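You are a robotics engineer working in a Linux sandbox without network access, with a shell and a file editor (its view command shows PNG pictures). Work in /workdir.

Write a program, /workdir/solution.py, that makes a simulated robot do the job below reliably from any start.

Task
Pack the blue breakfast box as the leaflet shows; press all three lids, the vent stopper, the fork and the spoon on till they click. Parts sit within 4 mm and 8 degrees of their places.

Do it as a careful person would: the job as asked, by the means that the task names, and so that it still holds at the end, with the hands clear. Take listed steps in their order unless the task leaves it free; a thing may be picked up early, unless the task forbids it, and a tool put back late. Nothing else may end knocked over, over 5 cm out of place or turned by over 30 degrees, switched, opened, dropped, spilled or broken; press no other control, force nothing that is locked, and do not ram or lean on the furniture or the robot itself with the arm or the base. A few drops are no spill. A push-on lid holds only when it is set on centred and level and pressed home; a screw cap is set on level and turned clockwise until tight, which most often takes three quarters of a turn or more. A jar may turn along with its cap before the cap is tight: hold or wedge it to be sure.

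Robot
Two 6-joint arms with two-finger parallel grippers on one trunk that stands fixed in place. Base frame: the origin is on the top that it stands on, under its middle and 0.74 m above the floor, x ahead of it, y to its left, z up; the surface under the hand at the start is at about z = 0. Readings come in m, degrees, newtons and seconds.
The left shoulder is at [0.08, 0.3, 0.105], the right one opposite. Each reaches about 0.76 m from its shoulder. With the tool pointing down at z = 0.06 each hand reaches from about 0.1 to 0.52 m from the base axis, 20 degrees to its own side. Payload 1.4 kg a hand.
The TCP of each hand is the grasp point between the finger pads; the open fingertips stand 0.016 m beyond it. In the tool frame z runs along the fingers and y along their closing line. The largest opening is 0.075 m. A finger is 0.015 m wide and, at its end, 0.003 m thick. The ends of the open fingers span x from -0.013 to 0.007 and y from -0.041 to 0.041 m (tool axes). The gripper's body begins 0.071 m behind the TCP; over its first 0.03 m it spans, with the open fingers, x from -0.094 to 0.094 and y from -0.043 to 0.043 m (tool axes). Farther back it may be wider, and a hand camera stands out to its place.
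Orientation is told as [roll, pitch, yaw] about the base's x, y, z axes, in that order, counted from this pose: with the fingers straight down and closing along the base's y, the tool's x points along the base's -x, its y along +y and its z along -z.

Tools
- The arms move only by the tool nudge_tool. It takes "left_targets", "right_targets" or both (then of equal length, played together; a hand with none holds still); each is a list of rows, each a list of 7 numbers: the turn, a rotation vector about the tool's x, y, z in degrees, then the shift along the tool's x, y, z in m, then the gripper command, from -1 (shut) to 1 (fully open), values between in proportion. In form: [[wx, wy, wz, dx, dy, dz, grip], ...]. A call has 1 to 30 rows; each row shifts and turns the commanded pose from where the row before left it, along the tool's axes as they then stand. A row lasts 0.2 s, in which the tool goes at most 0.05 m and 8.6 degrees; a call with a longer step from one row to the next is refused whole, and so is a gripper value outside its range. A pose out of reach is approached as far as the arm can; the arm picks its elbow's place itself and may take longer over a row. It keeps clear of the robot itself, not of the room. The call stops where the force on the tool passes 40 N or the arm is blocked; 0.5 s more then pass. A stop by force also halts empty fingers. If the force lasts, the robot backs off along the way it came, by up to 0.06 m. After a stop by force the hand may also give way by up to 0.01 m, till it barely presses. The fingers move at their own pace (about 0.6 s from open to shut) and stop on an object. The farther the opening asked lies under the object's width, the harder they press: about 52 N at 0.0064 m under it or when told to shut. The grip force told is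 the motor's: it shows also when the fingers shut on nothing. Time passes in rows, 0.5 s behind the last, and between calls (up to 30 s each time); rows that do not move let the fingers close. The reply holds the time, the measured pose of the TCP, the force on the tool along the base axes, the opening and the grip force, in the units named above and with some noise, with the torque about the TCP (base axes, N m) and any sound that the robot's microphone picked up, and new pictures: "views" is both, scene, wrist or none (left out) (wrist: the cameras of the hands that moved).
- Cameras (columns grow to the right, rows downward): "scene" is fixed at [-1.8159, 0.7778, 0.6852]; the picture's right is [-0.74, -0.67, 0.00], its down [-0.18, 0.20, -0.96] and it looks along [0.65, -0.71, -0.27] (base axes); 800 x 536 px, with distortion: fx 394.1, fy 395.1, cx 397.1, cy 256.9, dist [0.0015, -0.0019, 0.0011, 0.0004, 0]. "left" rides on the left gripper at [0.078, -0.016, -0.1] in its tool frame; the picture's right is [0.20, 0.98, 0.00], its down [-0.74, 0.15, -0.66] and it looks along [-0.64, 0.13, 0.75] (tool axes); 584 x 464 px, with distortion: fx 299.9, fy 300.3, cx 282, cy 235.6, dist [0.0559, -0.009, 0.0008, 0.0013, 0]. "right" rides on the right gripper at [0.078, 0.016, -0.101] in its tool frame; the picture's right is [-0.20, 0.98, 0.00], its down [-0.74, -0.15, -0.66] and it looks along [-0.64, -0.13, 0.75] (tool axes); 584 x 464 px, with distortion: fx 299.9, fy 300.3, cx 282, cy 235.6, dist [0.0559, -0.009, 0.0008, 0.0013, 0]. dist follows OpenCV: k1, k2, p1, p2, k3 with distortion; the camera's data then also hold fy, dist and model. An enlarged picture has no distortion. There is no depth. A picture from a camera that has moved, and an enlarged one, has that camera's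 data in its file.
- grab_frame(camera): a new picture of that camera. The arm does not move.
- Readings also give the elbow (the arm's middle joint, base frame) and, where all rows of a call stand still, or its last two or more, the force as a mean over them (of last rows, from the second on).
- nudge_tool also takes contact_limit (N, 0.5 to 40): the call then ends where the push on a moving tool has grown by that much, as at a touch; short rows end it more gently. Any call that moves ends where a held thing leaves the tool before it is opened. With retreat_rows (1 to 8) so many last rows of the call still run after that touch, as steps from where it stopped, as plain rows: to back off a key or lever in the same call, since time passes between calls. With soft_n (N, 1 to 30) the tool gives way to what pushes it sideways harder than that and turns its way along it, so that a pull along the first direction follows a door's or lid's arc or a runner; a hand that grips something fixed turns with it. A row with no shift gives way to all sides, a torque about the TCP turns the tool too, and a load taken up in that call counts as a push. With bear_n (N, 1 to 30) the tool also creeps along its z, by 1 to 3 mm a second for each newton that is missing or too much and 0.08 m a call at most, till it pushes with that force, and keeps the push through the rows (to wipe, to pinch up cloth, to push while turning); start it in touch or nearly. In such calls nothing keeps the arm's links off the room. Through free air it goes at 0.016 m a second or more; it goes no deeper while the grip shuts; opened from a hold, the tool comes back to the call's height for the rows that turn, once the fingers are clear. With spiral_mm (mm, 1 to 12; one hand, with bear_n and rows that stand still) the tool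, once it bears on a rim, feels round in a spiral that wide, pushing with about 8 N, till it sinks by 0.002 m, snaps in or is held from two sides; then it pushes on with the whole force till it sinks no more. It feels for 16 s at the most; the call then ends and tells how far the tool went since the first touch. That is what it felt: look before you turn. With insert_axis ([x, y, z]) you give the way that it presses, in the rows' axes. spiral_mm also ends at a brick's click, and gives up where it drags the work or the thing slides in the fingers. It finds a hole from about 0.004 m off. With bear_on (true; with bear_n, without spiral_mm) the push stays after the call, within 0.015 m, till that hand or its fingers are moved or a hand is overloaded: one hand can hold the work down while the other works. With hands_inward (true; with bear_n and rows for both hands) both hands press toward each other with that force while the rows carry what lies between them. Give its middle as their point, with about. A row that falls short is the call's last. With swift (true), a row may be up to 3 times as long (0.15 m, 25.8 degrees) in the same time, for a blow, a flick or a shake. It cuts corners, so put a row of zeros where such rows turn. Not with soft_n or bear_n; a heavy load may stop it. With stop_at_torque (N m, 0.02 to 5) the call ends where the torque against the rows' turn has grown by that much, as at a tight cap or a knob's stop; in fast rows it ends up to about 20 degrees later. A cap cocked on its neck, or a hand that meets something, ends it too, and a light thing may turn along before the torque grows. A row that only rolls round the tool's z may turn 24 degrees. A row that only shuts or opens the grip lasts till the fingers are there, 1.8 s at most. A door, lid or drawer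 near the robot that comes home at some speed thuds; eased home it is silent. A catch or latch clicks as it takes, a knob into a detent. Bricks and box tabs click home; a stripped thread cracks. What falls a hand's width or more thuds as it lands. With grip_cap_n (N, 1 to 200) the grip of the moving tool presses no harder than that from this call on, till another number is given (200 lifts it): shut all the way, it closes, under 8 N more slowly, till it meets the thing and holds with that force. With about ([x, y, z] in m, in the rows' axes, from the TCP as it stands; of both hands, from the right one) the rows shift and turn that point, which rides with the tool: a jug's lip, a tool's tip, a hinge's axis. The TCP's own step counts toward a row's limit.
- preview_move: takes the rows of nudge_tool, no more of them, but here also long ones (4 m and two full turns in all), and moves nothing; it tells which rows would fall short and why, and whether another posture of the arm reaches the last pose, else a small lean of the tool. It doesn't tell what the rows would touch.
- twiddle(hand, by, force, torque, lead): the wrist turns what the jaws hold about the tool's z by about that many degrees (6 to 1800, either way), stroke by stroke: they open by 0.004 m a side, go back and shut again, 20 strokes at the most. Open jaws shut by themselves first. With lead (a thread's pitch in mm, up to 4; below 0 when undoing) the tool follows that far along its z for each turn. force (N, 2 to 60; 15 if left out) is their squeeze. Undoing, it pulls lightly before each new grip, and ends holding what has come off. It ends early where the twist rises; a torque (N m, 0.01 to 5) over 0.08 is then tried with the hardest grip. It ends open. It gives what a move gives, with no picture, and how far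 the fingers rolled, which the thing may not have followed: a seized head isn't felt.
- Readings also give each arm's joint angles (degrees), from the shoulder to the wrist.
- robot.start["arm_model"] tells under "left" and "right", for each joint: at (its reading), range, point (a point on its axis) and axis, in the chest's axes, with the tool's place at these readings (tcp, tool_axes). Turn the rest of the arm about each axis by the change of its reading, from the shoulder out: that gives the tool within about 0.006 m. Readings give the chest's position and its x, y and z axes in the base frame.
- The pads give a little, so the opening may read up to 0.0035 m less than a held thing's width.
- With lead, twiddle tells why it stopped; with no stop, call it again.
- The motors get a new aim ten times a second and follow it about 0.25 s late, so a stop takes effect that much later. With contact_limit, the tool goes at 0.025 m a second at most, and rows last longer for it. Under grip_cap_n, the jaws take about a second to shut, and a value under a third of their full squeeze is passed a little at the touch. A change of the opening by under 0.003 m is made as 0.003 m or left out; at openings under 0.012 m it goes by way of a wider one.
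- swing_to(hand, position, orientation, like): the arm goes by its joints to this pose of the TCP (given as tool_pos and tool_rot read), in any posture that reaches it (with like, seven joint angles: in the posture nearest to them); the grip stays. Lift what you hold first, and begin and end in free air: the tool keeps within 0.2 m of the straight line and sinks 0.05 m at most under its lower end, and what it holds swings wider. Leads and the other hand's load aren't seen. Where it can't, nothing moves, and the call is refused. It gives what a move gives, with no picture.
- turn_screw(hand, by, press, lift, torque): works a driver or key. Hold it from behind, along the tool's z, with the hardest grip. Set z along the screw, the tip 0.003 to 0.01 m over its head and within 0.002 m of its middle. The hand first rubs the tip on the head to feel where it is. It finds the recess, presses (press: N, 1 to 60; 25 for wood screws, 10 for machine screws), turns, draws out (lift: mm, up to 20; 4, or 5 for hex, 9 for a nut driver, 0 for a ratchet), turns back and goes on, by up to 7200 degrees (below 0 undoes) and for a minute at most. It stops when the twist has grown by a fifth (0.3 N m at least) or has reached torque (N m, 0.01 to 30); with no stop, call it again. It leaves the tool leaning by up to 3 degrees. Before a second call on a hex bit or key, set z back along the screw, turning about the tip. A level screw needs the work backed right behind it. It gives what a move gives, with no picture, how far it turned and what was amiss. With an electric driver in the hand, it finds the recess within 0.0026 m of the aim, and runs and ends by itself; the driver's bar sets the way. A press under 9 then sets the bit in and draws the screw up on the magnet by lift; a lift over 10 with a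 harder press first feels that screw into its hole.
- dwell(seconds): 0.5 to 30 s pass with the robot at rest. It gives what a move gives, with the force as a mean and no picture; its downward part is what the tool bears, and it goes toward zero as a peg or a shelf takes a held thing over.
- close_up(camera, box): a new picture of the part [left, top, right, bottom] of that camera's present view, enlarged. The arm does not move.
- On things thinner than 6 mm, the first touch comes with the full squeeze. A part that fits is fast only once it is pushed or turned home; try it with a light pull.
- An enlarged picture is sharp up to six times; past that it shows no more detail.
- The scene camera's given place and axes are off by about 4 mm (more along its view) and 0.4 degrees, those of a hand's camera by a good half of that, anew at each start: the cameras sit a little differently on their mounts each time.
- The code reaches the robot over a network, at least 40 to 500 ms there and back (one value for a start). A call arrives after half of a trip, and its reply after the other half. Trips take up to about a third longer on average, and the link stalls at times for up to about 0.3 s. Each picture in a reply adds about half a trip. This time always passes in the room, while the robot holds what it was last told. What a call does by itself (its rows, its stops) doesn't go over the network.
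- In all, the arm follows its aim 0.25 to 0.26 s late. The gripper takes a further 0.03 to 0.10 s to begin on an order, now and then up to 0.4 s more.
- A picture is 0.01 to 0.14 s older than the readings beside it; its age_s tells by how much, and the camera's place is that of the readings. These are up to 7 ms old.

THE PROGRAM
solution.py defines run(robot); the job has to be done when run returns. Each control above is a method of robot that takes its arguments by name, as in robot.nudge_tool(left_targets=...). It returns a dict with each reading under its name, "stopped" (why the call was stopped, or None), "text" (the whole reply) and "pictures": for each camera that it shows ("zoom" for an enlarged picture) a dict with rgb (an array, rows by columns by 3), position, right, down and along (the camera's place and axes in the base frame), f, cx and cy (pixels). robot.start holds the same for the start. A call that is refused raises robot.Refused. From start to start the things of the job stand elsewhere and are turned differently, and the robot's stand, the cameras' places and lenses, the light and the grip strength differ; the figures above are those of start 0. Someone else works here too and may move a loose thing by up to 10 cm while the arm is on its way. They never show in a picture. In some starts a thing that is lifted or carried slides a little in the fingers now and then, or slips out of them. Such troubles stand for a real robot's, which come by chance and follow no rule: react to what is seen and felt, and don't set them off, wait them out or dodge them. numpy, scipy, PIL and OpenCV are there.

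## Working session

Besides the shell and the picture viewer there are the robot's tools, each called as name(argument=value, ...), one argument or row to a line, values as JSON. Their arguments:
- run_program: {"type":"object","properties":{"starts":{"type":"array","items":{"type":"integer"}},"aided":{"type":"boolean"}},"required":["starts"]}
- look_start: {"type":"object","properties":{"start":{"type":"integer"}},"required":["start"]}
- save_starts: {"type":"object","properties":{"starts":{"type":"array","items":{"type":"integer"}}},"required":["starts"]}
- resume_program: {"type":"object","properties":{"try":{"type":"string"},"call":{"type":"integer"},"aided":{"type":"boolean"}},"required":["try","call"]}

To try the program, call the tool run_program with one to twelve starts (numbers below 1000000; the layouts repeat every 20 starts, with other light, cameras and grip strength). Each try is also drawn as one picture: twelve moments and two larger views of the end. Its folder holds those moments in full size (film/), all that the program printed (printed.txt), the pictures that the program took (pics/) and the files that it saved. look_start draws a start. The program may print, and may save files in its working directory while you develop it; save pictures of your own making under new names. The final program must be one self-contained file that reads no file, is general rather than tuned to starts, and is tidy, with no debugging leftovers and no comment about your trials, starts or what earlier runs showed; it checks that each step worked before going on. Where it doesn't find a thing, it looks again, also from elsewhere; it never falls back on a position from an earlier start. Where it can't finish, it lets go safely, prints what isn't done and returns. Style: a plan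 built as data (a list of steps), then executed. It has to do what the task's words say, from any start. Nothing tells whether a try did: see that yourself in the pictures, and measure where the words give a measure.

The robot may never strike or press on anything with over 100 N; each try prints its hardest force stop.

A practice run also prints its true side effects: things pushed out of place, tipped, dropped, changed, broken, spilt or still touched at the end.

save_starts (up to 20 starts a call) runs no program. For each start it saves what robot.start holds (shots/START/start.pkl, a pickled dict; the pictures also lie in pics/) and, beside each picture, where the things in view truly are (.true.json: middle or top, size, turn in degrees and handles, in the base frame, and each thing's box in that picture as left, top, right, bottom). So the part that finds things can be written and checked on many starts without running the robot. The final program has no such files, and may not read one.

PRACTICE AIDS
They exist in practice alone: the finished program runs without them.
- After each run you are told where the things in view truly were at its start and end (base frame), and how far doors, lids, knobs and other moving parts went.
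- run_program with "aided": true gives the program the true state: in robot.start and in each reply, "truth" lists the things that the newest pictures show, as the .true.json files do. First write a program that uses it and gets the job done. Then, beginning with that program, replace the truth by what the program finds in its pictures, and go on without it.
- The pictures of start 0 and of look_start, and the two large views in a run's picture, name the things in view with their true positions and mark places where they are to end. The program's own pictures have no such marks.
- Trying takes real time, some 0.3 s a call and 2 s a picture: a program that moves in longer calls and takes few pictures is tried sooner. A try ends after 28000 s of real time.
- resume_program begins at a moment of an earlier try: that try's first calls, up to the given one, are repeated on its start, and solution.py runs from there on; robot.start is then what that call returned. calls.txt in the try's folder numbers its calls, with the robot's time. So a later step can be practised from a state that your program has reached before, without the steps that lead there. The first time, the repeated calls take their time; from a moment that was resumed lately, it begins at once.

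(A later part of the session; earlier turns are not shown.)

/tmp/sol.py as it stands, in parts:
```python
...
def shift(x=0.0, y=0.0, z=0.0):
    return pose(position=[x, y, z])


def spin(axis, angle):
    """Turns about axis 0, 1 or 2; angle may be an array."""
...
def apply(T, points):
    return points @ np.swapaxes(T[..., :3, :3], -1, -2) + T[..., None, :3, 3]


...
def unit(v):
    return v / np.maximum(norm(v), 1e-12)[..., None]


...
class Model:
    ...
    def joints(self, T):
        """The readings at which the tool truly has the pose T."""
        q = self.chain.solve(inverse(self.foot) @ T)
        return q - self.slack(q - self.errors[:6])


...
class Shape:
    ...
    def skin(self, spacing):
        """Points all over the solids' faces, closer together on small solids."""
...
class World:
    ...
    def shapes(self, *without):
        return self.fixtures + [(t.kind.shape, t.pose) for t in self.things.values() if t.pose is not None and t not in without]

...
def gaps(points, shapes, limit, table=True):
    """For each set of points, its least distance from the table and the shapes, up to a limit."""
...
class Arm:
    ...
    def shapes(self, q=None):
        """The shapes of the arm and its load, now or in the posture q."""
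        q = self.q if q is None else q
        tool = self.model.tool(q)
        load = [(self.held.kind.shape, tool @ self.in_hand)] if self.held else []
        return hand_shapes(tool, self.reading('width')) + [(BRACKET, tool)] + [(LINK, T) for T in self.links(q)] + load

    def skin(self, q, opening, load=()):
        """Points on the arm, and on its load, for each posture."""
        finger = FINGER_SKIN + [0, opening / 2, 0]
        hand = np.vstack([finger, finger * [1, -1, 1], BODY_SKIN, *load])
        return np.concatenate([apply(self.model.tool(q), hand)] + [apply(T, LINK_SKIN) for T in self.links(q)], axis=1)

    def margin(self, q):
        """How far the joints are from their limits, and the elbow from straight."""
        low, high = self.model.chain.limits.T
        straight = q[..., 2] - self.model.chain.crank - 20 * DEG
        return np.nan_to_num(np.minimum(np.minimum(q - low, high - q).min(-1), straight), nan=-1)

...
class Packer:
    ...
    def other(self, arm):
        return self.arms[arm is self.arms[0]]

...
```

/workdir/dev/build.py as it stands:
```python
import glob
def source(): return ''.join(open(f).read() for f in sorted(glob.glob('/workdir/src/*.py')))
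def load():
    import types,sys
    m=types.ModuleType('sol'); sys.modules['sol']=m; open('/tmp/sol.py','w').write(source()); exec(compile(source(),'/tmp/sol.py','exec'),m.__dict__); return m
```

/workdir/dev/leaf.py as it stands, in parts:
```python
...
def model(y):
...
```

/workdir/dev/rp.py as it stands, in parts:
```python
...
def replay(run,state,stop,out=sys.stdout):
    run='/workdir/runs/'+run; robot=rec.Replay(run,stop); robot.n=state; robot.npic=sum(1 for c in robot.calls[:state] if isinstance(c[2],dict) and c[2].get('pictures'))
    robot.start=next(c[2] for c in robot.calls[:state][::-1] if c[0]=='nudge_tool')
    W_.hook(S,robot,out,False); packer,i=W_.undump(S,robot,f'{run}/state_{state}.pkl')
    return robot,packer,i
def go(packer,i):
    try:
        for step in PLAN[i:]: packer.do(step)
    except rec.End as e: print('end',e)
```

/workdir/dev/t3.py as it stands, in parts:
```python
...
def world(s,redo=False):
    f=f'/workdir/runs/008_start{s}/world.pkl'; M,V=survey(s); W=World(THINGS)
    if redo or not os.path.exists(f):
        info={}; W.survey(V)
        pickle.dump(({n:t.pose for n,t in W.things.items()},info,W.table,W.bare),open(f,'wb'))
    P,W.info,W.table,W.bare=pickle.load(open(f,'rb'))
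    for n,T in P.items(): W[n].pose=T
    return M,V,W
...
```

```bash
cd /workdir; cat src/j_skills.py src/k_plan.py; cat dev/wrap.py dev/rp.py dev/sh.py lg
```

```text
# -------------------------------------------------------------------- skills

SURVEY = np.radians([(8, 16, 83, 79, -33, 97), (7, -33, 125, 79, -36, 90), (-30, -24, 127, 75, -36, 87),
                     (-86, -48, 129, 73, -40, 91), (-25, -45, 127, 69, 36, -98), (-14, 6, 80, 79, 39, -93),
                     (22, -6, 87, 80, 36, -85), (108, -47, 128, 66, 36, -100)])
PARK = np.radians([65, -3, 85, 84, 0, 0])
MIRROR = {'left': np.ones(6), 'right': np.array([-1, 1, 1, 1, -1, -1])}
TIPS = shift(z=16 * MM)
FIRM = np.r_[np.array([0.5, 3, 0.5]) * DEG, np.array([3, 0.7, 2]) * MM]
SLID = np.r_[np.array([0.7, 10, 0.7]) * DEG, np.array([6, 0.7, 6]) * MM]


def note(*words):
    pass


def corners(shape, T):
    return apply(T, block(*zip(shape.low, shape.high)))


def stray(shape, T, seat):
    """How far a part at T is off its seat: the most that any of its corners is aside, and its height."""
    turned = inverse(seat) @ T
    off = corners(shape, turned) - corners(shape, np.eye(4)) if shape.radius > 0.035 else turned[None, :3, 3]
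    return norm(off[:, :2]).max(), off[:, 2].mean()


class Packer:

    def __init__(self, robot):
        self.arms = [Arm(robot, hand) for hand in MIRROR]
        self.world = World(THINGS)

    def other(self, arm):
        return self.arms[arm is self.arms[0]]

    def obstacles(self, arm):
        return self.world.shapes(arm.held) + self.other(arm).shapes()

    def travel(self, arm, q):
        if arm.margin(q) < -10 * DEG:
            raise Setback('a pose is out of reach')
        if np.abs(q - arm.q).max() > 1 * DEG:
            stopped = arm.follow(arm.route(q, self.obstacles(arm)))
            if stopped:
                arm.rise(HOVER / 2)
                raise Setback(stopped)

    def park(self, arm):
        self.travel(arm, PARK * MIRROR[arm.hand])

    def survey(self):
        sets = []
        for arm in self.arms:
            sets.append([])
            for q in SURVEY * MIRROR[arm.hand]:
                arm.follow(np.linspace(arm.q, q, int(np.abs(q - arm.q).max() / 0.1) + 2)[1:])
                sets[-1].append(arm.look())
        calibrate(sets)
        self.world.fixtures = [(POLE, self.arms[0].model.foot)] + [
            (FOOT, arm.model.foot @ shift(*arm.model.chain.base[:2])) for arm in self.arms]
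        self.world.survey(sum(sets, []))

    def vantages(self, arm, point, slant, distances, avoid=(), demerit=lambda eye: 0):
        """Postures from which the arm's camera sees the point at about this slant, best first."""
        way = arm.model.mount[:3, :3] @ unit(np.array([0, -0.4, 1]))
        aims = np.array([shift(*-(arm.model.mount[:3, 3] + distance * way)) for distance in distances])
        tools = (shift(*point) @ spin(2, ROUND)[:, None, None, None] @ DOWN @ spin(0, np.arange(-40, 41, 20) * DEG)[:, None, None]
                 @ spin(1, np.arange(-60, 46, 15) * DEG)[:, None] @ aims).reshape(-1, 4, 4)
        q, eyes = arm.model.joints(tools), (tools @ arm.model.mount)[:, :3, 3]
        cost = ((np.arccos(-tools[:, 2, :3] @ way) - slant) / (12 * DEG)) ** 2 + 0.5 * np.abs(q - arm.q).max(1) + 8 * norm(eyes - point)
        able = np.flatnonzero(arm.margin(q) > 5 * DEG)
        found, shapes = [], self.obstacles(arm) + list(avoid)
        for i in sorted(able[np.argsort(cost[able])][:300], key=lambda i: cost[i] + demerit(eyes[i])):
            if len(found) < 3 and all(norm(eyes[i] - eyes[j]) > 0.1 for j in found):
                if gaps(arm.skin(q[i:i + 1], OPEN), shapes, 0.05)[0] > 0.03 + 0.015 * bool(avoid):
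                    found.append(i)
        return list(q[found])

    def guess(self, thing, slack=3.0):
        tilted = lean_of(thing.pose) > 2 * DEG and not thing.parent
        return Guess(thing.kind.shape, self.world.tint(thing), thing.pose, doubt(4 if tilted else 0.3, slack, slack, 1))

    def accept(self, thing, guess):
        """Takes a measured pose over if the fit was good."""
        note('sight', thing.name, twist(shift(*-thing.middle) @ guess.pose @ inverse(thing.pose) @ shift(*thing.middle)), guess)
        good = merit(guess) > 0.3 and (guess.match > 0.6 or guess.shape.radius < 0.1)
        if good and thing.kind.shape.radius > 0.1:
            self.world.move(thing, guess.pose)
        elif good:
            thing.pose = guess.pose
        return good

    def sight(self, thing, view):
        """Measures a thing near where it should be; tells whether it is there."""
        guess = self.guess(thing)
        fit([view], [guess], self.world.screens(thing, *(arm.held for arm in self.arms)), min(5, thing.kind.reach) * MM)
        return self.accept(thing, guess)

    def find(self, thing):
        """Looks for a thing that is not where it was, from more and more places."""
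        note('find', thing.name)
        views, point = [], np.r_[thing.middle[:2], 0.02]
        for arm in sorted(self.arms, key=lambda arm: norm(arm.model.chain.base - point)):
            if not arm.held:
                self.park(self.other(arm))
                arm.opening = OPEN
                for q in self.vantages(arm, point, 20 * DEG, [0.3]) + list(SURVEY * MIRROR[arm.hand]):
                    self.travel(arm, q)
                    views.append(arm.look())
                    if len(views) > 1 and self.world.search([thing], views):
                        note('found', thing.pose[:3, 3] * 1000, lean_of(thing.pose) / DEG)
                        thing.lost = False
                        return
        raise Setback(f'the {thing.name} is not to be seen')

    def pick(self, carry, thing):
        arm = carry.arm
        self.park(self.other(arm))
        arm.opening = OPEN
        self.travel(arm, arm.model.joints(shift(z=HOVER) @ thing.pose @ carry.hold))
        clear = apply(thing.pose, thing.kind.shape.corners)[:, 2].max() - (thing.pose @ carry.hold @ TIPS)[2, 3] + 10 * MM
        for low in (False, True):
            if not self.sight(thing, arm.look()):
                arm.rise(HOVER * low)
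                thing.lost = True
                raise Setback(f'the {thing.name} is not where it was')
            if not low:
                arm.opening = arm.roomiest(thing.pose @ carry.hold, carry.width, self.world.shapes(thing))
                arm.plumb(shift(z=clear) @ thing.pose @ carry.hold, 8 * MM)
        left = arm.lower(thing.pose @ carry.hold, clear - 6 * MM)
        note('down', left * 1000, twist(inverse(thing.pose @ carry.hold) @ arm.tool))
        if left > 4 * MM:
            arm.rise(HOVER)
            raise Setback(f'the fingers did not get round the {thing.name}')
        arm.grip(0, grip_cap_n=thing.kind.squeeze)
        arm.grip(0)
        if not -min(thing.kind.give * MM + 3 * MM, 0.7 * carry.width) < arm.reading('width') - carry.width < 4 * MM:
            arm.grip(max(arm.reading('width') + 5 * MM, carry.width + 2 * PLAY))
            arm.rise(HOVER)
            thing.lost = True
            raise Setback(f'the {thing.name} is not in the hand')
        arm.held, arm.in_hand, arm.gripped, thing.parent = thing, inverse(carry.hold), carry.width, None
        arm.in_hand[[0, 2], 3] = (inverse(arm.tool) @ thing.pose)[[0, 2], 3]
        arm.rise(HOVER)

    def let_go(self, arm, rise):
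        thing, arm.held = arm.held, None
        thing.pose = arm.tool @ arm.in_hand
        arm.grip(arm.roomiest(arm.tool, arm.gripped, self.world.shapes(thing)))
        arm.rise(rise)

    def post_watcher(self, arm, T):
        """Puts the other hand's camera where it sees the held part from a new side, with the tool at T."""
        watcher, shape = self.other(arm), arm.held.kind.shape
        points = apply(T @ arm.in_hand, shape.points[::1 + len(shape.points) // 60])
        middle, hand = points.mean(0), hand_shapes(T, arm.gripped) + [(BRACKET, T)]
        own = unit((T @ arm.model.mount)[:3, 3] - middle)

        def demerit(eye):
            hidden = np.any([part.hides(apply(inverse(at), eye)[0], apply(inverse(at), points), 0) for part, at in hand], axis=0)
            return 8 * hidden.mean() + 4 * (unit(eye - middle) @ own).clip(0) ** 4

        avoid = arm.shapes(arm.model.joints(T)) + arm.shapes(arm.model.joints(shift(z=HOVER) @ T))
        for q in self.vantages(watcher, middle, 50 * DEG, [0.3, 0.38, 0.46], avoid, demerit)[:1]:
            watcher.opening = OPEN
            self.travel(watcher, q)
            return watcher

    def line_up(self, arm, base, watcher):
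        """Measures the held part and what it goes to, with both cameras; tells whether that is still there."""
        thing, views = arm.held, [arm.look()]
        thing.pose = views[0].tool @ arm.in_hand
        if watcher:
            views.append(watcher.look(np.vstack([corners(t.kind.shape, t.pose) for t in (thing, base)])))
            views[1].load = arm.shapes()[:3] + [(BRACKET, views[0].tool)]
        screens = self.world.screens(thing, base)
        held = Guess(thing.kind.shape, self.world.tint(thing), thing.pose, FIRM, views[0].tool)
        fixed = self.guess(base)
        fit(views, [fixed, held], screens, 5 * MM, views[1:])
        note('held', thing.name, twist(inverse(views[0].tool) @ held.pose @ inverse(arm.in_hand)), held)
        if held.match < 0.85:
            slides = [Guess(held.shape, held.colour, views[0].tool @ shift(z=z * MM) @ spin(1, angle * DEG) @ arm.in_hand, SLID, views[0].tool)
                      for z, angle in product((3, 10), (-10, 0, 10))]
            for slid in slides:
                fit(views, [slid], screens + [(fixed.shape, fixed.pose)], 6 * MM)
            held = max([held] + slides, key=lambda guess: guess.match + 0.08 * (guess is held))
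            note('slid?', twist(inverse(views[0].tool) @ held.pose @ inverse(arm.in_hand)), held)
        if merit(held) > 0.2:
            arm.in_hand = inverse(views[0].tool) @ held.pose
        base.lost = not self.accept(base, fixed)
        note('at', ('truth', thing, views[0].tool @ arm.in_hand, self.world['box']))
        return not base.lost

    def put(self, carry, step):
        arm, thing, parent = carry.arm, carry.arm.held, self.world[step.into]
        base = parent if parent.kind.shape.radius > 0.1 else parent.parent
        seat, clear, meet = carry.seat, step.clear * MM, step.meet * MM

        def above(height=0):
            return shift(z=height) @ parent.pose @ seat @ inverse(arm.in_hand)

        def look():
            if not self.line_up(arm, base, watcher):
                arm.rise(clear + 30 * MM - arm.height_over(above()))
                raise Setback(f'the {base.name} is not where it was')

        watcher = self.post_watcher(arm, above(meet))
        self.travel(arm, arm.model.joints(above(clear + 15 * MM)))
        look()
        arm.snapped = False
        for _ in range(5):
            arm.lower(above(meet + 9 * MM), clear - meet - 6 * MM)
            look()
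            arm.lower(above(), meet + 6 * MM, meet + 3 * MM)
            look()
            aside, high = stray(thing.kind.shape, arm.tool @ arm.in_hand, parent.pose @ seat)
            note('down', aside * 1000, high * 1000, arm.height_over(above()) * 1000)
            if arm.snapped or aside < 2.5 * MM and high < step.stop * MM:
                if step.clicks:
                    arm.press()
                    note('pressed', arm.snapped, twist(inverse(above()) @ arm.tool))
                if arm.snapped or not step.clicks:
                    self.let_go(arm, clear + 10 * MM)
                    thing.parent = parent
                    return
            arm.rise(meet + 9 * MM - high)
        arm.rise(clear - meet + 6 * MM)
        raise Setback(f'the {thing.name} does not go in')

    def set_down(self, carry):
        arm, thing = carry.arm, carry.arm.held
        self.travel(arm, arm.model.joints(shift(z=HOVER * 0.75) @ carry.seat @ inverse(arm.in_hand)))
        arm.lower(carry.seat @ inverse(arm.in_hand), 5 * MM)
        self.let_go(arm, HOVER)
        thing.pose = carry.seat

    def inspect(self, arm, step):
        """Looks down on a part that was put in; tells whether it is in its place."""
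        thing, parent = self.world[step.part], self.world[step.into]
        base = parent if parent.kind.shape.radius > 0.1 else parent.parent
        self.park(self.other(arm))
        arm.opening = OPEN
        self.travel(arm, self.vantages(arm, thing.middle, 5 * DEG, [0.21, 0.26])[0])
        view = arm.look()
        self.sight(base, view)
        seat = min(alike(thing.kind, parent.pose @ step.pose), key=lambda T: norm(rotvec(inverse(T) @ thing.pose)))
        thing.pose = shift(*(thing.pose - seat)[:2, 3]) @ seat
        seen = self.sight(thing, view)
        note('seated', seen, twist(inverse(seat) @ thing.pose), ('truth', thing, thing.pose, self.world['box']))
        return True

    def do(self, step):
        thing, parent = self.world[step.part], self.world[step.into]
        tried, carry = [], None
        for _ in range(8):
            try:
                for lost in self.world.things.values():
                    if lost.lost:
                        self.find(lost)
                if not any(arm.held for arm in self.arms):
                    carry = choose_carry(self.world, self.arms, thing, parent.pose @ step.pose, (step.clear + 15) * MM, tried)
                    note('carry', step.part, carry.arm.hand, carry.cost, carry.relay, np.arccos(-(thing.pose @ carry.hold)[2, 2]) / DEG)
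                    if not np.isfinite(carry.cost):
                        return False
                    if not carry.relay:
                        carry.seat = inverse(parent.pose) @ carry.seat
                    self.pick(carry, thing)
                if carry.relay:
                    self.set_down(carry)
                else:
                    self.put(carry, step)
                    if self.inspect(carry.arm, step):
                        return True
            except Setback as setback:
                note('setback', setback)
                tried += [carry] * (carry is not None and not thing.lost and not carry.arm.held)
        return False


# ---------------------------------------------------------------------- plan

@dataclass
class Step:
    """Seats a part in another; the seat is x, y, z in mm and a turn in degrees.

    clear, meet: how far above its seat it is clear of everything, and first meets what takes it, in mm.
    """
    part: str
    into: str
    seat: tuple
    clear: float
    meet: float
    stop: float = 3
    clicks: bool = False

    @property
    def pose(self):
        return shift(*np.array(self.seat[:3]) * MM) @ spin(2, self.seat[3] * DEG)


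THINGS = [
    ('leaflet', 'leaflet', 'white'), ('one board', 'board', 'grey'), ('other board', 'board', 'grey'),
    ('box', 'box', 'blue'), ('box lid', 'box lid', 'pale'),
    ('long divider', 'long divider', 'pale'), ('short divider', 'short divider', 'pale'),
    ('first sandwich', 'sandwich', 'toast'), ('second sandwich', 'sandwich', 'toast'),
    ('red pot', 'pot', 'red'), ('red pot lid', 'pot lid', 'red'),
    ('green pot', 'pot', 'green'), ('green pot lid', 'pot lid', 'green'),
    ('stopper', 'stopper', 'orange'), ('fork', 'fork', 'orange'), ('spoon', 'spoon', 'orange'),
]

PLAN = [
    Step('long divider', 'box', (20.1, 0, 4, 0), 52, 50),
    Step('short divider', 'box', (57.5, 0, 4, 90), 52, 50),
    Step('red pot', 'box', (58, -30.5, 4, 0), 52, 0),
    Step('green pot', 'box', (58, 30.5, 4, 0), 52, 0),
    Step('red pot lid', 'red pot', (0, 0, 28, 0), 25, 8, 5, clicks=True),
    Step('green pot lid', 'green pot', (0, 0, 28, 0), 25, 8, 5, clicks=True),
    Step('first sandwich', 'box', (-37.5, -27, 5, 0), 51, 0),
    Step('second sandwich', 'box', (-37.5, 27, 5, 0), 51, 0),
    Step('box lid', 'box', (0, 0, 47.5, 0), 15, 9, 6, clicks=True),
    Step('stopper', 'box lid', (74, 0, 6, 0), 25, 5, 4, clicks=True),
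    Step('fork', 'box lid', (0, -43, 15, 0), 20, 7, 8, clicks=True),
    Step('spoon', 'box lid', (0, 43, 15, 0), 20, 7, 8, clicks=True),
]


def run(robot):
    packer = Packer(robot)
    packer.survey()
    for step in PLAN:
        if not packer.do(step):
            print('not done:', step.part)
            return
    for arm in packer.arms:
        packer.park(arm)
"""Runs the built program with a log."""
import os; os.environ['OMP_NUM_THREADS']=os.environ['OPENBLAS_NUM_THREADS']='1'
import sys,time,traceback,pickle,numpy as np,cv2
cv2.setNumThreads(1)
import build,rec
np.set_printoptions(precision=1,suppress=True,linewidth=200)
NAMES={'box':'breakfast box','first sandwich':'sandwich','second sandwich':'sandwich','red pot':'red dip pot','green pot':'green dip pot','stopper':'vent stopper'}
def consts(S):
    out={n:v for n,v in vars(S).items() if isinstance(v,S.Shape)}; out.update({'K'+n:k for n,k in S.KINDS.items()}); return out
def dump(S,packer,robot,name):
    ids={id(v):n for n,v in consts(S).items()}; ids[id(robot)]='robot'
    class P(pickle.Pickler):
        def persistent_id(s,o):
            if isinstance(o,S.View): return 'none'
            if isinstance(o,dict) and 'pictures' in o: return 'reply'
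            return ids.get(id(o))
    P(open(name,'wb')).dump(packer)
def undump(S,robot,name):
    c=consts(S); c.update(robot=robot,none=None,reply=robot.start)
    class U(pickle.Unpickler):
        def persistent_load(s,n): return c[n]
    return U(open(name,'rb')).load()
def hook(S,robot,f,states=True):
    U=np.r_[[S.DEG]*3,[S.MM]*3]
    def fmt(w):
        if isinstance(w,S.Guess): return 'm%.2f s%.0f'%(w.match,w.seen*1000)
        if isinstance(w,np.ndarray) and w.shape==(6,): return '['+' '.join('%.1f'%x for x in w/U)+']'
        if isinstance(w,float): return '%.3g'%w
        if isinstance(w,tuple) and w and w[0]=='truth': return versus(*w[1:])
        return str(w)
    def true(thing,T):
        c=[t for t in robot.truth or [] if t['name'].endswith(NAMES.get(thing.name,thing.name))]
        return min(c,key=lambda t:S.norm(np.array(t['centre'])-T[:3,3])) if c else None
    def versus(thing,T,box):
        M=T@S.shift(*thing.kind.shape.middle); e=S.inverse(box.pose)@M; per=thing.kind.period
        out='est(%.1f %.1f %.1f %.1f)'%(*e[:3,3]*1000,S.wrap(S.yaw_of(e),per/1.999)/S.DEG if per else 0)
        a,b=true(thing,M),true(box,box.pose)
        if a and b:
            y=b['yaw']*S.DEG; y+=np.pi*(abs(S.wrap(y-S.yaw_of(box.pose)))>2)
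            p=S.apply(S.inverse(S.shift(*b['centre'])@S.shift(z=-0.028)@S.spin(2,y)),np.array(a['centre']))[0]*1000
            out+=' true(%.1f %.1f %.1f %.0f t%.0f)'%(*p,S.wrap(a['yaw']-b['yaw'],90) if per else 0,a['tilt'])
        return out
    def note(*w): print('#%d/%d'%(robot.n,robot.npic),*map(fmt,w),file=f,flush=True)
    S.note=note; send=S.Arm.send
    def logged(arm,rows,**o):
        r=send(arm,rows,**o); R=arm.reply; extra={k:v for k,v in R.items() if k not in('text','pictures','stopped','t','truth','stops so far') and not k.startswith(('left_','right_','chest','stopped in')) and 'joints allow' not in k and 'head pan' not in k}
        print('   .%d %s n%d'%(robot.n,arm.hand[0],len(rows)),' '.join('%s=%s'%(k[:4],v) for k,v in o.items() if k not in('touching','insert_axis')),np.array(arm.reading('tool_pos'))*1000,'F',np.array(arm.reading('ft_force')).round(),'w%.1f g%.0f'%(arm.reading('width')*1000,arm.reading('gripper_force')),(r or '').replace('stopped in ','').replace('the force on the tool ','')[:70],str(extra or '')[:300],file=f,flush=True)
        return r
    S.Arm.send=logged
    do=S.Packer.do
    def saved(packer,step):
        note('STEP',step.part)
        if states: dump(S,(packer,S.PLAN.index(step)),robot,'state_%d.pkl'%robot.n)
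        return do(packer,step)
    S.Packer.do=saved
def run(robot):
    S=build.load(); open('source.py','w').write(build.source()); robot=rec.Rec(robot); f=open('log.txt','w'); hook(S,robot,f)
    try:
        if robot.start['t']>1:
            packer,i=undump(S,robot,open('/workdir/dev/resume.txt').read().strip())
            S.PLAN[:]=S.PLAN[i:]; packer.survey=lambda:None
            S.Packer.__new__=staticmethod(lambda *a:packer); S.Packer.__init__=lambda *a:None; S.Packer.survey=lambda s:None; del packer.survey
        S.run(robot)
    except Exception: traceback.print_exc(file=f); f.flush(); print(traceback.format_exc()[-300:])
"""Replays a run from one of its saved states."""
from base import *
import wrap as W_
def replay(run,state,stop,out=sys.stdout):
    run='/workdir/runs/'+run; robot=rec.Replay(run,stop); robot.n=state; robot.npic=sum(1 for c in robot.calls[:state] if isinstance(c[2],dict) and c[2].get('pictures'))
    robot.start=next(c[2] for c in robot.calls[:state][::-1] if c[0]=='nudge_tool')
    W_.hook(S,robot,out,False); packer,i=W_.undump(S,robot,f'{run}/state_{state}.pkl')
    return robot,packer,i
def go(packer,i):
    try:
        for step in PLAN[i:]: packer.do(step)
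    except rec.End as e: print('end',e)
"""sh.py run n1 n2 ... : shows the program's pictures (numbers as in the log, from 1)"""
import sys,glob,cv2,numpy as np
run=sys.argv[1]; fs=sorted(glob.glob(f'/workdir/runs/{run}/pics/*zoom.png'))
ims=[]
for a in sys.argv[2:]:
    im=cv2.imread(fs[int(a)-1]); im=cv2.resize(im,(584,464),interpolation=cv2.INTER_AREA); cv2.putText(im,a,(8,24),0,0.8,(0,255,255),2); ims.append(im)
c=3 if len(ims)>4 else 2
while len(ims)%c: ims.append(ims[0]*0)
out=np.vstack([np.hstack(ims[i:i+c]) for i in range(0,len(ims),c)])
if out.shape[1]>1500: out=cv2.resize(out,None,fx=1500/out.shape[1],fy=1500/out.shape[1],interpolation=cv2.INTER_AREA)
cv2.imwrite('/workdir/v/a.png',out)
#!/bin/bash
# lg run from to [width] : log lines whose call number lies in the range
awk -v a=${2:-0} -v b=${3:-99999} '{s=$1; gsub(/[#.]/,"",s); split(s,n,"/"); if (s !~ /^[0-9]/ || (n[1]+0>=a && n[1]+0<=b)) print}' /workdir/runs/$1/log.txt | sed -E 's/  +/ /g; s/\[ /[/g; s/-0\.0/0/g; s/\.0\b//g; s/([0-9])\. /\1 /g; s/([0-9])\.\]/\1]/g' | cut -c1-${4:-200}
```

```bash
cd /workdir; ./lg 012_start8 0 9999 170 | grep -v '^ \.' | head -120; cat dev/rec.py dev/base.py; cat solution.py
```

```text
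#34/16 STEP long divider
#34/16 carry long divider left 2.01 False 10
#37/17 sight long divider [0 0 0.2 2.3 -1.1 0.3] m0.98 s259
#39/18 sight long divider [0.1 0 -0.3 -0.6 -1.5 -0.2] m0.81 s218
#41/18 down 1.32 [-0.2 -0.2 -0.2 -1 -0.5 -1.2]
#49/20 held long divider [-0.1 0.4 -0.1 -0.4 -0.3 -0.8] m0.93 s438
#49/20 sight box [-0.1 -0.2 0 2.3 -2.7 1.1] m0.99 s473
#49/20 at est(22.2 -2.4 93.9 0) true(22.3 -2.1 93 0 t0)
#53/22 held long divider [0 -0.1 0 -0.4 0.1 0.9] m0.95 s418
#53/22 sight box [0 -0.1 -0.1 -0.7 -0.2 0.6] m1.00 s502
#53/22 at est(22 2.4 85.3 0.2) true(21.9 1.9 85 1 t0)
#58/24 held long divider [0 -0.1 0 -0.1 0 -0.2] m1.00 s103
#58/24 sight box [0 0 0.3 -0.4 -0.5 -0.3] m0.93 s773
#58/24 at est(21.7 0.1 28.1 -0.2) true(22.1 -0.5 27 0 t0)
#58/24 down 0.631 1.31 1.21
#64/25 sight box [0 0.1 -0.2 -1 0.5 -0.3] m1.00 s395
#64/25 sight long divider [0 0 -0.1 0 0.5 0] m1.00 s105
#64/25 seated True [0 0 -0.1 -0.9 0.2 0] est(21.2 0.2 26.8 -0.1) true(22.1 -0.5 27 0 t0)
#64/25 STEP short divider
#64/25 carry short divider right 2.4 False 10
#68/26 sight short divider [0.1 0 -0.4 -0.3 1 -0.1] m0.89 s192
#70/27 sight short divider [0 0 0.3 -1.7 1 0.2] m0.85 s205
#72/27 down 0318 [0.2 0.2 0.3 -0.3 -0.6 0]
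#77/28 held short divider [0.2 -0.1 0.1 0.6 0.1 0.4] m0.93 s88
#77/28 sight box [0 0 0.1 -1.4 2.8 -0.8] m1.00 s214
#77/28 at est(59.7 1.6 95.6 0.1) true(61.1 0.3 96 0 t1)
#80/29 held short divider [0.1 0 0 0 0 0.1] m0.93 s88
#80/29 sight box [0 0 0.2 -1 0.6 -0.3] m1.00 s209
#80/29 at est(57.5 1 85.9 -0.1) true(59.1 0.1 86 0 t1)
#84/30 held short divider [0 0 0 0 0 0] m1.00 s22
#84/30 sight box [-0.1 0 -0.5 1.2 -0.9 -0.1] m0.98 s447
#84/30 at est(57.2 0.3 26.7 0.3) true(57.1 1 27 1 t0)
#84/30 down 0.622 0686 0688
#88/31 sight box [0 0 0.2 -0.7 -1 0] m1.00 s449
#88/31 sight short divider [0 0 0.3 -0.1 0 0] m1.00 s59
#88/31 seated True [0 0 0.3 -0.3 -0.3 0] est(57.2 0.3 26.8 0.3) true(57.1 1 27 1 t0)
#88/31 STEP red pot
#88/31 carry red pot left 3.43 False 20
#91/32 sight red pot [0 0 -0.1 0.1 -2.5 -0.5] m1.00 s160
#93/33 sight red pot [0.1 0.1 0 0.9 -0.3 -0.1] m0.85 s198
#95/33 down 0.0125 [0.2 0.3 -0.5 0.4 0 -0.1]
#100/34 held red pot [0 -0.5 0 -0.2 0.1 0.1] m0.83 s193
#100/34 slid? [0 -0.5 0 -0.2 0.1 0.1] m0.83 s193
#100/34 sight box [0.1 -0.1 0.3 3.3 -1.6 2] m0.97 s317
#100/34 at est(56 -34.2 87 0) true(56.3 -35.2 88 0 t0)
#103/35 held red pot [0 -0.6 0 0 0.1 0] m0.98 s54
#103/35 sight box [0.1 0 0.8 -0.8 -1.9 1] m0.80 s428
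#103/35 at est(55.1 -30.1 30 0) true(55.8 -30.2 31 0 t0)
#107/36 held red pot [0 -0.1 0 0 -0.1 0.1] m1.00 s41
#107/36 sight box [-0.2 -0.1 -1.1 -0.2 -0.3 0.3] m0.85 s393
#107/36 at est(58.4 -28.8 21.3 0) true(58.9 -31 22 0 t1)
#107/36 down 1.69 -0.636 -0.62
#111/37 sight box [-0.1 0.1 -0.1 0.3 1 -1.6] m1.00 s434
#111/37 sight red pot [0 0 -0.1 -2.6 -0.2 0.2] m1.00 s119
#111/37 seated True [0 0 -0.1 -0.9 0.7 0.2] est(58.7 -31.4 22.1 0) true(58.9 -31 22 0 t0)
#111/37 STEP green pot
#111/37 carry green pot left 3.63 False 5.94
#113/38 sight green pot [-3 0.1 -0.3 -0.2 2.3 -1.6] m1.00 s163
#115/39 sight green pot [0.6 0.2 0 0.3 0.7 -0.7] m1.00 s163
#117/39 down 0.687 [-0.3 0.1 0 -0.3 1 -0.7]
#124/41 held green pot [0.1 -1.3 0 -0.7 0.3 2] m0.93 s310
#124/41 sight box [0.1 0.2 -0.1 1.7 -1.7 1] m0.96 s536
#124/41 at est(57.8 30.1 85.4 0) true(57.6 30.1 85 0 t3)
#128/43 held green pot [0.1 -0.7 0 0.5 -0.2 0.2] m0.57 s125
#128/43 slid? [0 -8.8 0 -3.2 -0.1 8.2] m0.69 s46
#128/43 sight box [0 0.2 0.1 -1.4 2.1 0.3] m0.91 s687
#128/43 at est(63 42.5 27 0) true(58.6 30.2 33 0 t1)
#131/45 held green pot [-0.1 3.2 0 -2.5 0.3 -0.1] m0.68 s69
#131/45 slid? [-0.1 3.2 0 -2.5 0.3 -0.1] m0.68 s69
#131/45 sight box [0 0.1 -0.3 -2.5 -0.5 0.1] m0.96 s708
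#131/45 at est(59.5 36.1 23.8 0) true(56.2 23 31 0 t7)
#131/45 down 5.11 1.94 2.4
#135/47 held green pot [0.1 1.5 0 -0.9 -0.3 0.2] m0.55 s100
#135/47 slid? [0.1 1.5 0 -0.9 -0.3 0.2] m0.55 s100
#135/47 sight box [0 0 -1.2 -2.7 0 0.2] m0.95 s710
#135/47 at est(57 35.1 29.9 0) true(52.9 22.7 37 0 t5)
#140/49 held green pot [0.1 0.4 0 -0.3 -0.1 0] m0.61 s57
#140/49 slid? [0.1 0.4 0 -0.3 -0.1 0] m0.61 s57
#140/49 sight box [0 0 -1.3 -2.4 -0.4 -0.7] m0.66 s820
#140/49 at est(56.8 33.2 24.1 0) true(52.6 22.6 30 0 t3)
#140/49 down 2.84 2.2 2.31
#144/51 held green pot [0 0.2 0 0.3 -0.2 -0.4] m0.53 s103
#144/51 slid? [0 0.2 0 0.3 -0.2 -0.4] m0.53 s103
#144/51 sight box [0 -0.1 -0.3 -2.4 0.7 0.8] m0.96 s689
#144/51 at est(58.1 34.6 30.9 0) true(53.4 22.6 38 0 t3)
#149/53 held green pot [0 -0.1 0 0 0 -0.1] m0.63 s57
#149/53 slid? [0 -0.1 0 0 0 -0.1] m0.63 s57
#149/53 sight box [0 0 -0.8 -3.1 0.8 0.3] m0.97 s778
#149/53 at est(57.6 35.1 22.3 0) true(53.1 22.6 29 0 t2)
#149/53 down 4.74 0.399 0.266
#153/55 held green pot [0.1 2 -0.1 -0.2 0.2 -1] m0.52 s106
#153/55 slid? [0.1 2 -0.1 -0.2 0.2 -1] m0.52 s106
#153/55 sight box [0 0.1 -0.9 -2.3 -0.8 -0.3] m0.99 s662
#153/55 at est(56.5 33.7 33.1 0) true(53.3 21.6 39 0 t3)
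#158/57 held green pot [0 -0.6 0 0.2 0 -0.3] m0.74 s53
#158/57 slid? [0 -0.6 0 0.2 0 -0.3] m0.74 s53
#158/57 sight box [-0.1 -0.1 -1.1 -1.4 0.3 0.5] m0.88 s754
#158/57 at est(57.5 32.7 20.7 0) true(53.7 22.7 26 0 t1)
#158/57 down 2.4 -1.22 -1.32
#163/58 sight box [0.1 -0.1 0 -0.4 1 -2.4] m1.00 s471
#163/58 sight green pot [0 0 0.1 -2.9 2 0.1] m0.09 s119
#163/58 seated False [0 0 0 -1.1 2.1 0] est(57.5 32.8 21.9 0) true(53.7 22.7 22 0 t0)
#163/58 STEP red pot lid
#163/58 carry red pot lid left 1.6 False 4.73
#166/59 sight red pot lid [-0.2 -0.8 -0.1 0.6 -4.8 0.5] m0.98 s228
#168/60 sight red pot lid [0.1 1.1 0.2 0.1 -0.5 0] m0.93 s223
#170/60 down -0.797 [-0.1 -0.1 -0.1 0.3 0.5 0.8]
#175/61 held red pot lid [-0.1 0.1 0 -0.1 -0.1 -0.6] m0.93 s169
#175/61 sight box [0.1 -0.2 0.2 0.3 0.8 0.5] m0.85 s380
#175/61 at est(61.2 -30.7 78.5 0) true(61.8 -29.8 78 0 t1)
#178/62 held red pot lid [-0.1 0.4 0 0.2 -0.1 -0.2] m0.96 s142
#178/62 sight box [-0.1 -0.2 0.2 -0.1 -1 0.8] m0.89 s427
#178/62 at est(57.2 -31.5 54.4 0) true(57.9 -30.5 54 0 t1)
#183/63 held red pot lid [-0.1 0 0 -0.1 0.1 0] m0.93 s97
#183/63 sight box [0 0 0 -1.8 -0.4 0.1] m0.89 s407
#183/63 at est(59.3 -31.4 45.2 0) true(58.9 -30.3 45 0 t0)
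#183/63 down 0.629 7.88 7.88
#186/64 held red pot lid [0 0.2 0 0 -0.1 0] m0.96 s142
#186/64 sight box [0 0 -0.3 0.3 0.5 -0.5] m0.87 s417
#186/64 at est(58.9 -31.6 54.5 0) true(59.1 -31.3 55 0 t1)
"""Records the robot's replies so that a try can be replayed offline."""
import pickle,glob,cv2,numpy as np
def strip(r):
    r=dict(r); r['pictures']={c:{k:v for k,v in p.items() if k!='rgb'} for c,p in r.get('pictures',{}).items()}; return r
class Rec:
    def __init__(s,robot):
        s._r=robot; s.Refused=robot.Refused; s.start=robot.start; s.f=open('calls.pkl','wb'); pickle.dump(strip(robot.start),s.f); s.n=0; s.npic=0; s.truth=None
    def __getattr__(s,name):
        def call(**k):
            s.n+=1
            try: r=getattr(s._r,name)(**k)
            except s.Refused as e:
                pickle.dump((name,k,str(e)),s.f); s.f.flush(); raise
            if r.get('pictures'): s.npic+=1; s.truth=r.get('truth')
            pickle.dump((name,k,strip(r)),s.f); s.f.flush(); return r
        return call
def load(run):
    out=[]
    with open(run+'/calls.pkl','rb') as f:
        try:
            while True: out.append(pickle.load(f))
        except (EOFError,pickle.UnpicklingError): pass
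    files=sorted(glob.glob(run+'/pics/*_zoom.png'),key=lambda f:int(f.split('/')[-1].split('_')[0])); i=0
    for name,k,r in out[1:]:
        if isinstance(r,dict) and 'zoom' in r['pictures']:
            r['pictures']['zoom']['file']=files[i] if i<len(files) else None; i+=1
    return out[0],out[1:]
def withrgb(r):
    r=dict(r); r['pictures']={c:dict(p,rgb=cv2.imread(p['file'])[:,:,::-1].copy()) for c,p in r['pictures'].items()}; return r
class End(BaseException): pass
class Replay:
    class Refused(Exception): pass
    def __init__(s,run,stop=None):
        s.start,s.calls=load(run); s.n=0; s.npic=0; s.stop=stop; s.truth=None
    def __getattr__(s,name):
        def call(**k):
            if s.n>=len(s.calls) or (s.stop and s.n>=s.stop): raise End()
            nm,kk,r=s.calls[s.n]; s.n+=1
            if nm!=name: raise End(f'call {s.n}: {name} but recorded {nm}')
            if isinstance(r,str): raise s.Refused(r)
            if r.get('pictures'): s.npic+=1; s.truth=r.get('truth')
            return withrgb(r)
        return call
import os; os.environ['OMP_NUM_THREADS']=os.environ['OPENBLAS_NUM_THREADS']='1'
import sys,pickle,time,glob,json
import numpy as np,cv2
cv2.setNumThreads(1)
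import build,rec; S=build.load()
from sol import *
np.set_printoptions(precision=2,suppress=True,linewidth=200)
SURV=(0,1,2,3,4,5,6,8,9,10,13,15); HANDS=('left','right'); U6=np.r_[[DEG]*3,[MM]*3]
def hcat(ims):
    H=max(i.shape[0] for i in ims); return np.hstack([np.pad(i,((0,H-i.shape[0]),(0,4),(0,0))) for i in ims])
def vcat(ims):
    W=max(i.shape[1] for i in ims); return np.vstack([np.pad(i,((0,4),(0,W-i.shape[1]),(0,0))) for i in ims])
def grid(ims,n): return vcat([hcat(ims[i:i+n]) for i in range(0,len(ims),n)])
def save(im,n='a'): cv2.imwrite(f'/workdir/v/{n}.png',im[:,:,::-1])
def survey(s,redo=False):
    run=f'/workdir/runs/008_start{s}'; st,calls=rec.load(run); M={h:Model(st,h) for h in HANDS}
    V=[View(M[k['camera']],M[k['camera']].chain.solve(read_pose(p[2],k['camera'])),0.075,rec.withrgb(r)['pictures']['zoom']) for p,(n,k,r) in zip(calls,calls[1:]) if n=='close_up']
    if redo or not os.path.exists(run+'/cal.pkl'):
        t=time.time(); cnt=calibrate([V[:8],V[8:]]); print(s,cnt,'%.1fs'%(time.time()-t))
        pickle.dump(([(m.errors,m.wood) for m in M.values()],[v.camera for v in V]),open(run+'/cal.pkl','wb'))
    E,C=pickle.load(open(run+'/cal.pkl','rb'))
    for m,(e,w) in zip(M.values(),E): m.set(e); m.wood=w
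    for v,c in zip(V,C): v.place(c)
    return M,V
def truth(s):
    out={}
    for f in glob.glob(f'/workdir/shots/{s}/pics/*.true.json'):
        for t in json.load(open(f))['things']: out[(t['name'],tuple(t['centre']))]=t
    return list(out.values())
def draw(view,items,k=1,crop=None,screens=()):
    im=view.rgb; x0=y0=0
    if crop is not None:
        p=view.pixels(crop); x0,y0=np.clip(p.min(0)-8,0,view.size-10).astype(int); x1,y1=np.clip(p.max(0)+8,10,view.size).astype(int); im=im[y0:max(y1,y0+9),x0:max(x1,x0+9)]
        if k>20: k=k/max(im.shape[:2])
    im=cv2.resize(im,None,fx=k,fy=k,interpolation=cv2.INTER_CUBIC)
    for sh,T in items:
        i,o,outer=sh.edges(apply(inverse(T),view.eye)[0]); P=apply(T,sh.points[i]); ok=view.shows(P,list(screens))
        for p,u in zip((view.pixels(P[ok])-[x0,y0]+0.5)*k-0.5,outer[ok]): cv2.circle(im,(int(p[0]*8),int(p[1]*8)),7,(0,255,255) if u else (255,0,255),-1,cv2.LINE_AA,3)
    return im
import sys; sys.path.insert(0,'/workdir/dev')
from wrap import run
```

View /workdir/start0/pics/000_scene.png

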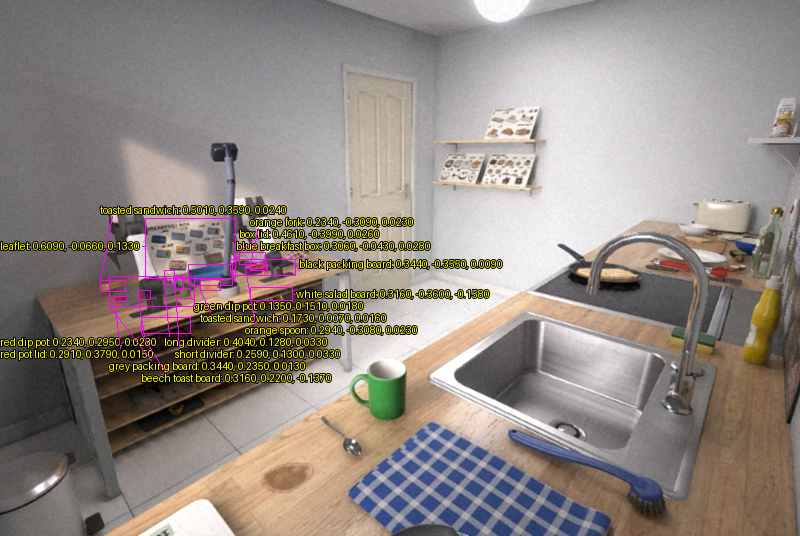

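```bash
cd /workdir; ls runs/012_start8/ runs/012_start0 | grep state | tr '\n' ' '; cat > dev/t6.py <<'EOF'
from rp import *
run,state=sys.argv[1],int(sys.argv[2])
robot,packer,i=replay(run,state,None,open('/dev/null','w'))
def pw(self,arm,T):
    watcher=self.other(arm); point=apply(T@arm.in_hand,arm.held.kind.shape.middle)[0]
    print(arm.hand,point*1000,'tool x',T[:3,0],'z',T[:3,2])
    avoid = arm.shapes(arm.model.joints(T)) + arm.shapes(arm.model.joints(shift(z=HOVER) @ T))
    a=watcher
    way = a.model.mount[:3, :3] @ unit(np.array([0, -0.4, 1])); print('way',way)
    aims = np.array([shift(*-(a.model.mount[:3, 3] + distance * way)) for distance in [0.3,0.38,0.46]])
    tools = (shift(*point) @ spin(2, ROUND)[:, None, None, None] @ DOWN @ spin(0, np.arange(-40, 41, 20) * DEG)[:, None, None]
                 @ spin(1, np.arange(-60, 46, 15) * DEG)[:, None] @ aims).reshape(-1, 4, 4)
    q, eyes = a.model.joints(tools), (tools @ a.model.mount)[:, :3, 3]
    able=np.flatnonzero(a.margin(q)>5*DEG); print(len(q),len(able))
    sl=np.arccos(-tools[:,2,:3]@way)/DEG
    g1=np.array([gaps(a.skin(q[i:i+1],OPEN),self.world.shapes(),0.05)[0] for i in able])
    g2=np.array([gaps(a.skin(q[i:i+1],OPEN),arm.shapes()+avoid,0.05)[0] for i in able])
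    for lo in range(0,90,15):
        m=(sl[able]>=lo)&(sl[able]<lo+15); print(lo,m.sum(),(g1[m]>0.045).sum(),(g2[m]>0.045).sum(),((g1[m]>0.045)&(g2[m]>0.045)).sum(),((g1[m]>0.025)&(g2[m]>0.045)).sum())
    raise rec.End('x')
S.Packer.post_watcher=pw
go(packer,i)
EOF
./py t6.py 012_start8 88; ./py t6.py 012_start8 163
```

```text
state_109.pkl state_132.pkl state_34.pkl state_62.pkl state_86.pkl state_111.pkl state_163.pkl state_202.pkl state_34.pkl state_64.pkl state_88.pkl left [ 259.  -125.1   21.1] tool x [-0.9  0.1 -0.3] z [ 0.3 -0.  -0.9]
way [-0.3 -0.1  0.9]
2880 85
0 1 1 0 0 0
15 16 11 0 0 0
30 28 18 0 0 0
45 30 13 0 0 0
60 10 0 0 0 0
75 0 0 0 0 0
end x
left [ 237.7 -122.8   46.1] tool x [-1.   0.2 -0.2] z [ 0.2 -0.  -1. ]
way [-0.3 -0.1  0.9]
2880 20
0 0 0 0 0 0
15 2 2 0 0 0
30 5 4 0 0 0
45 12 8 0 0 0
60 1 0 0 0 0
75 0 0 0 0 0
end x
```

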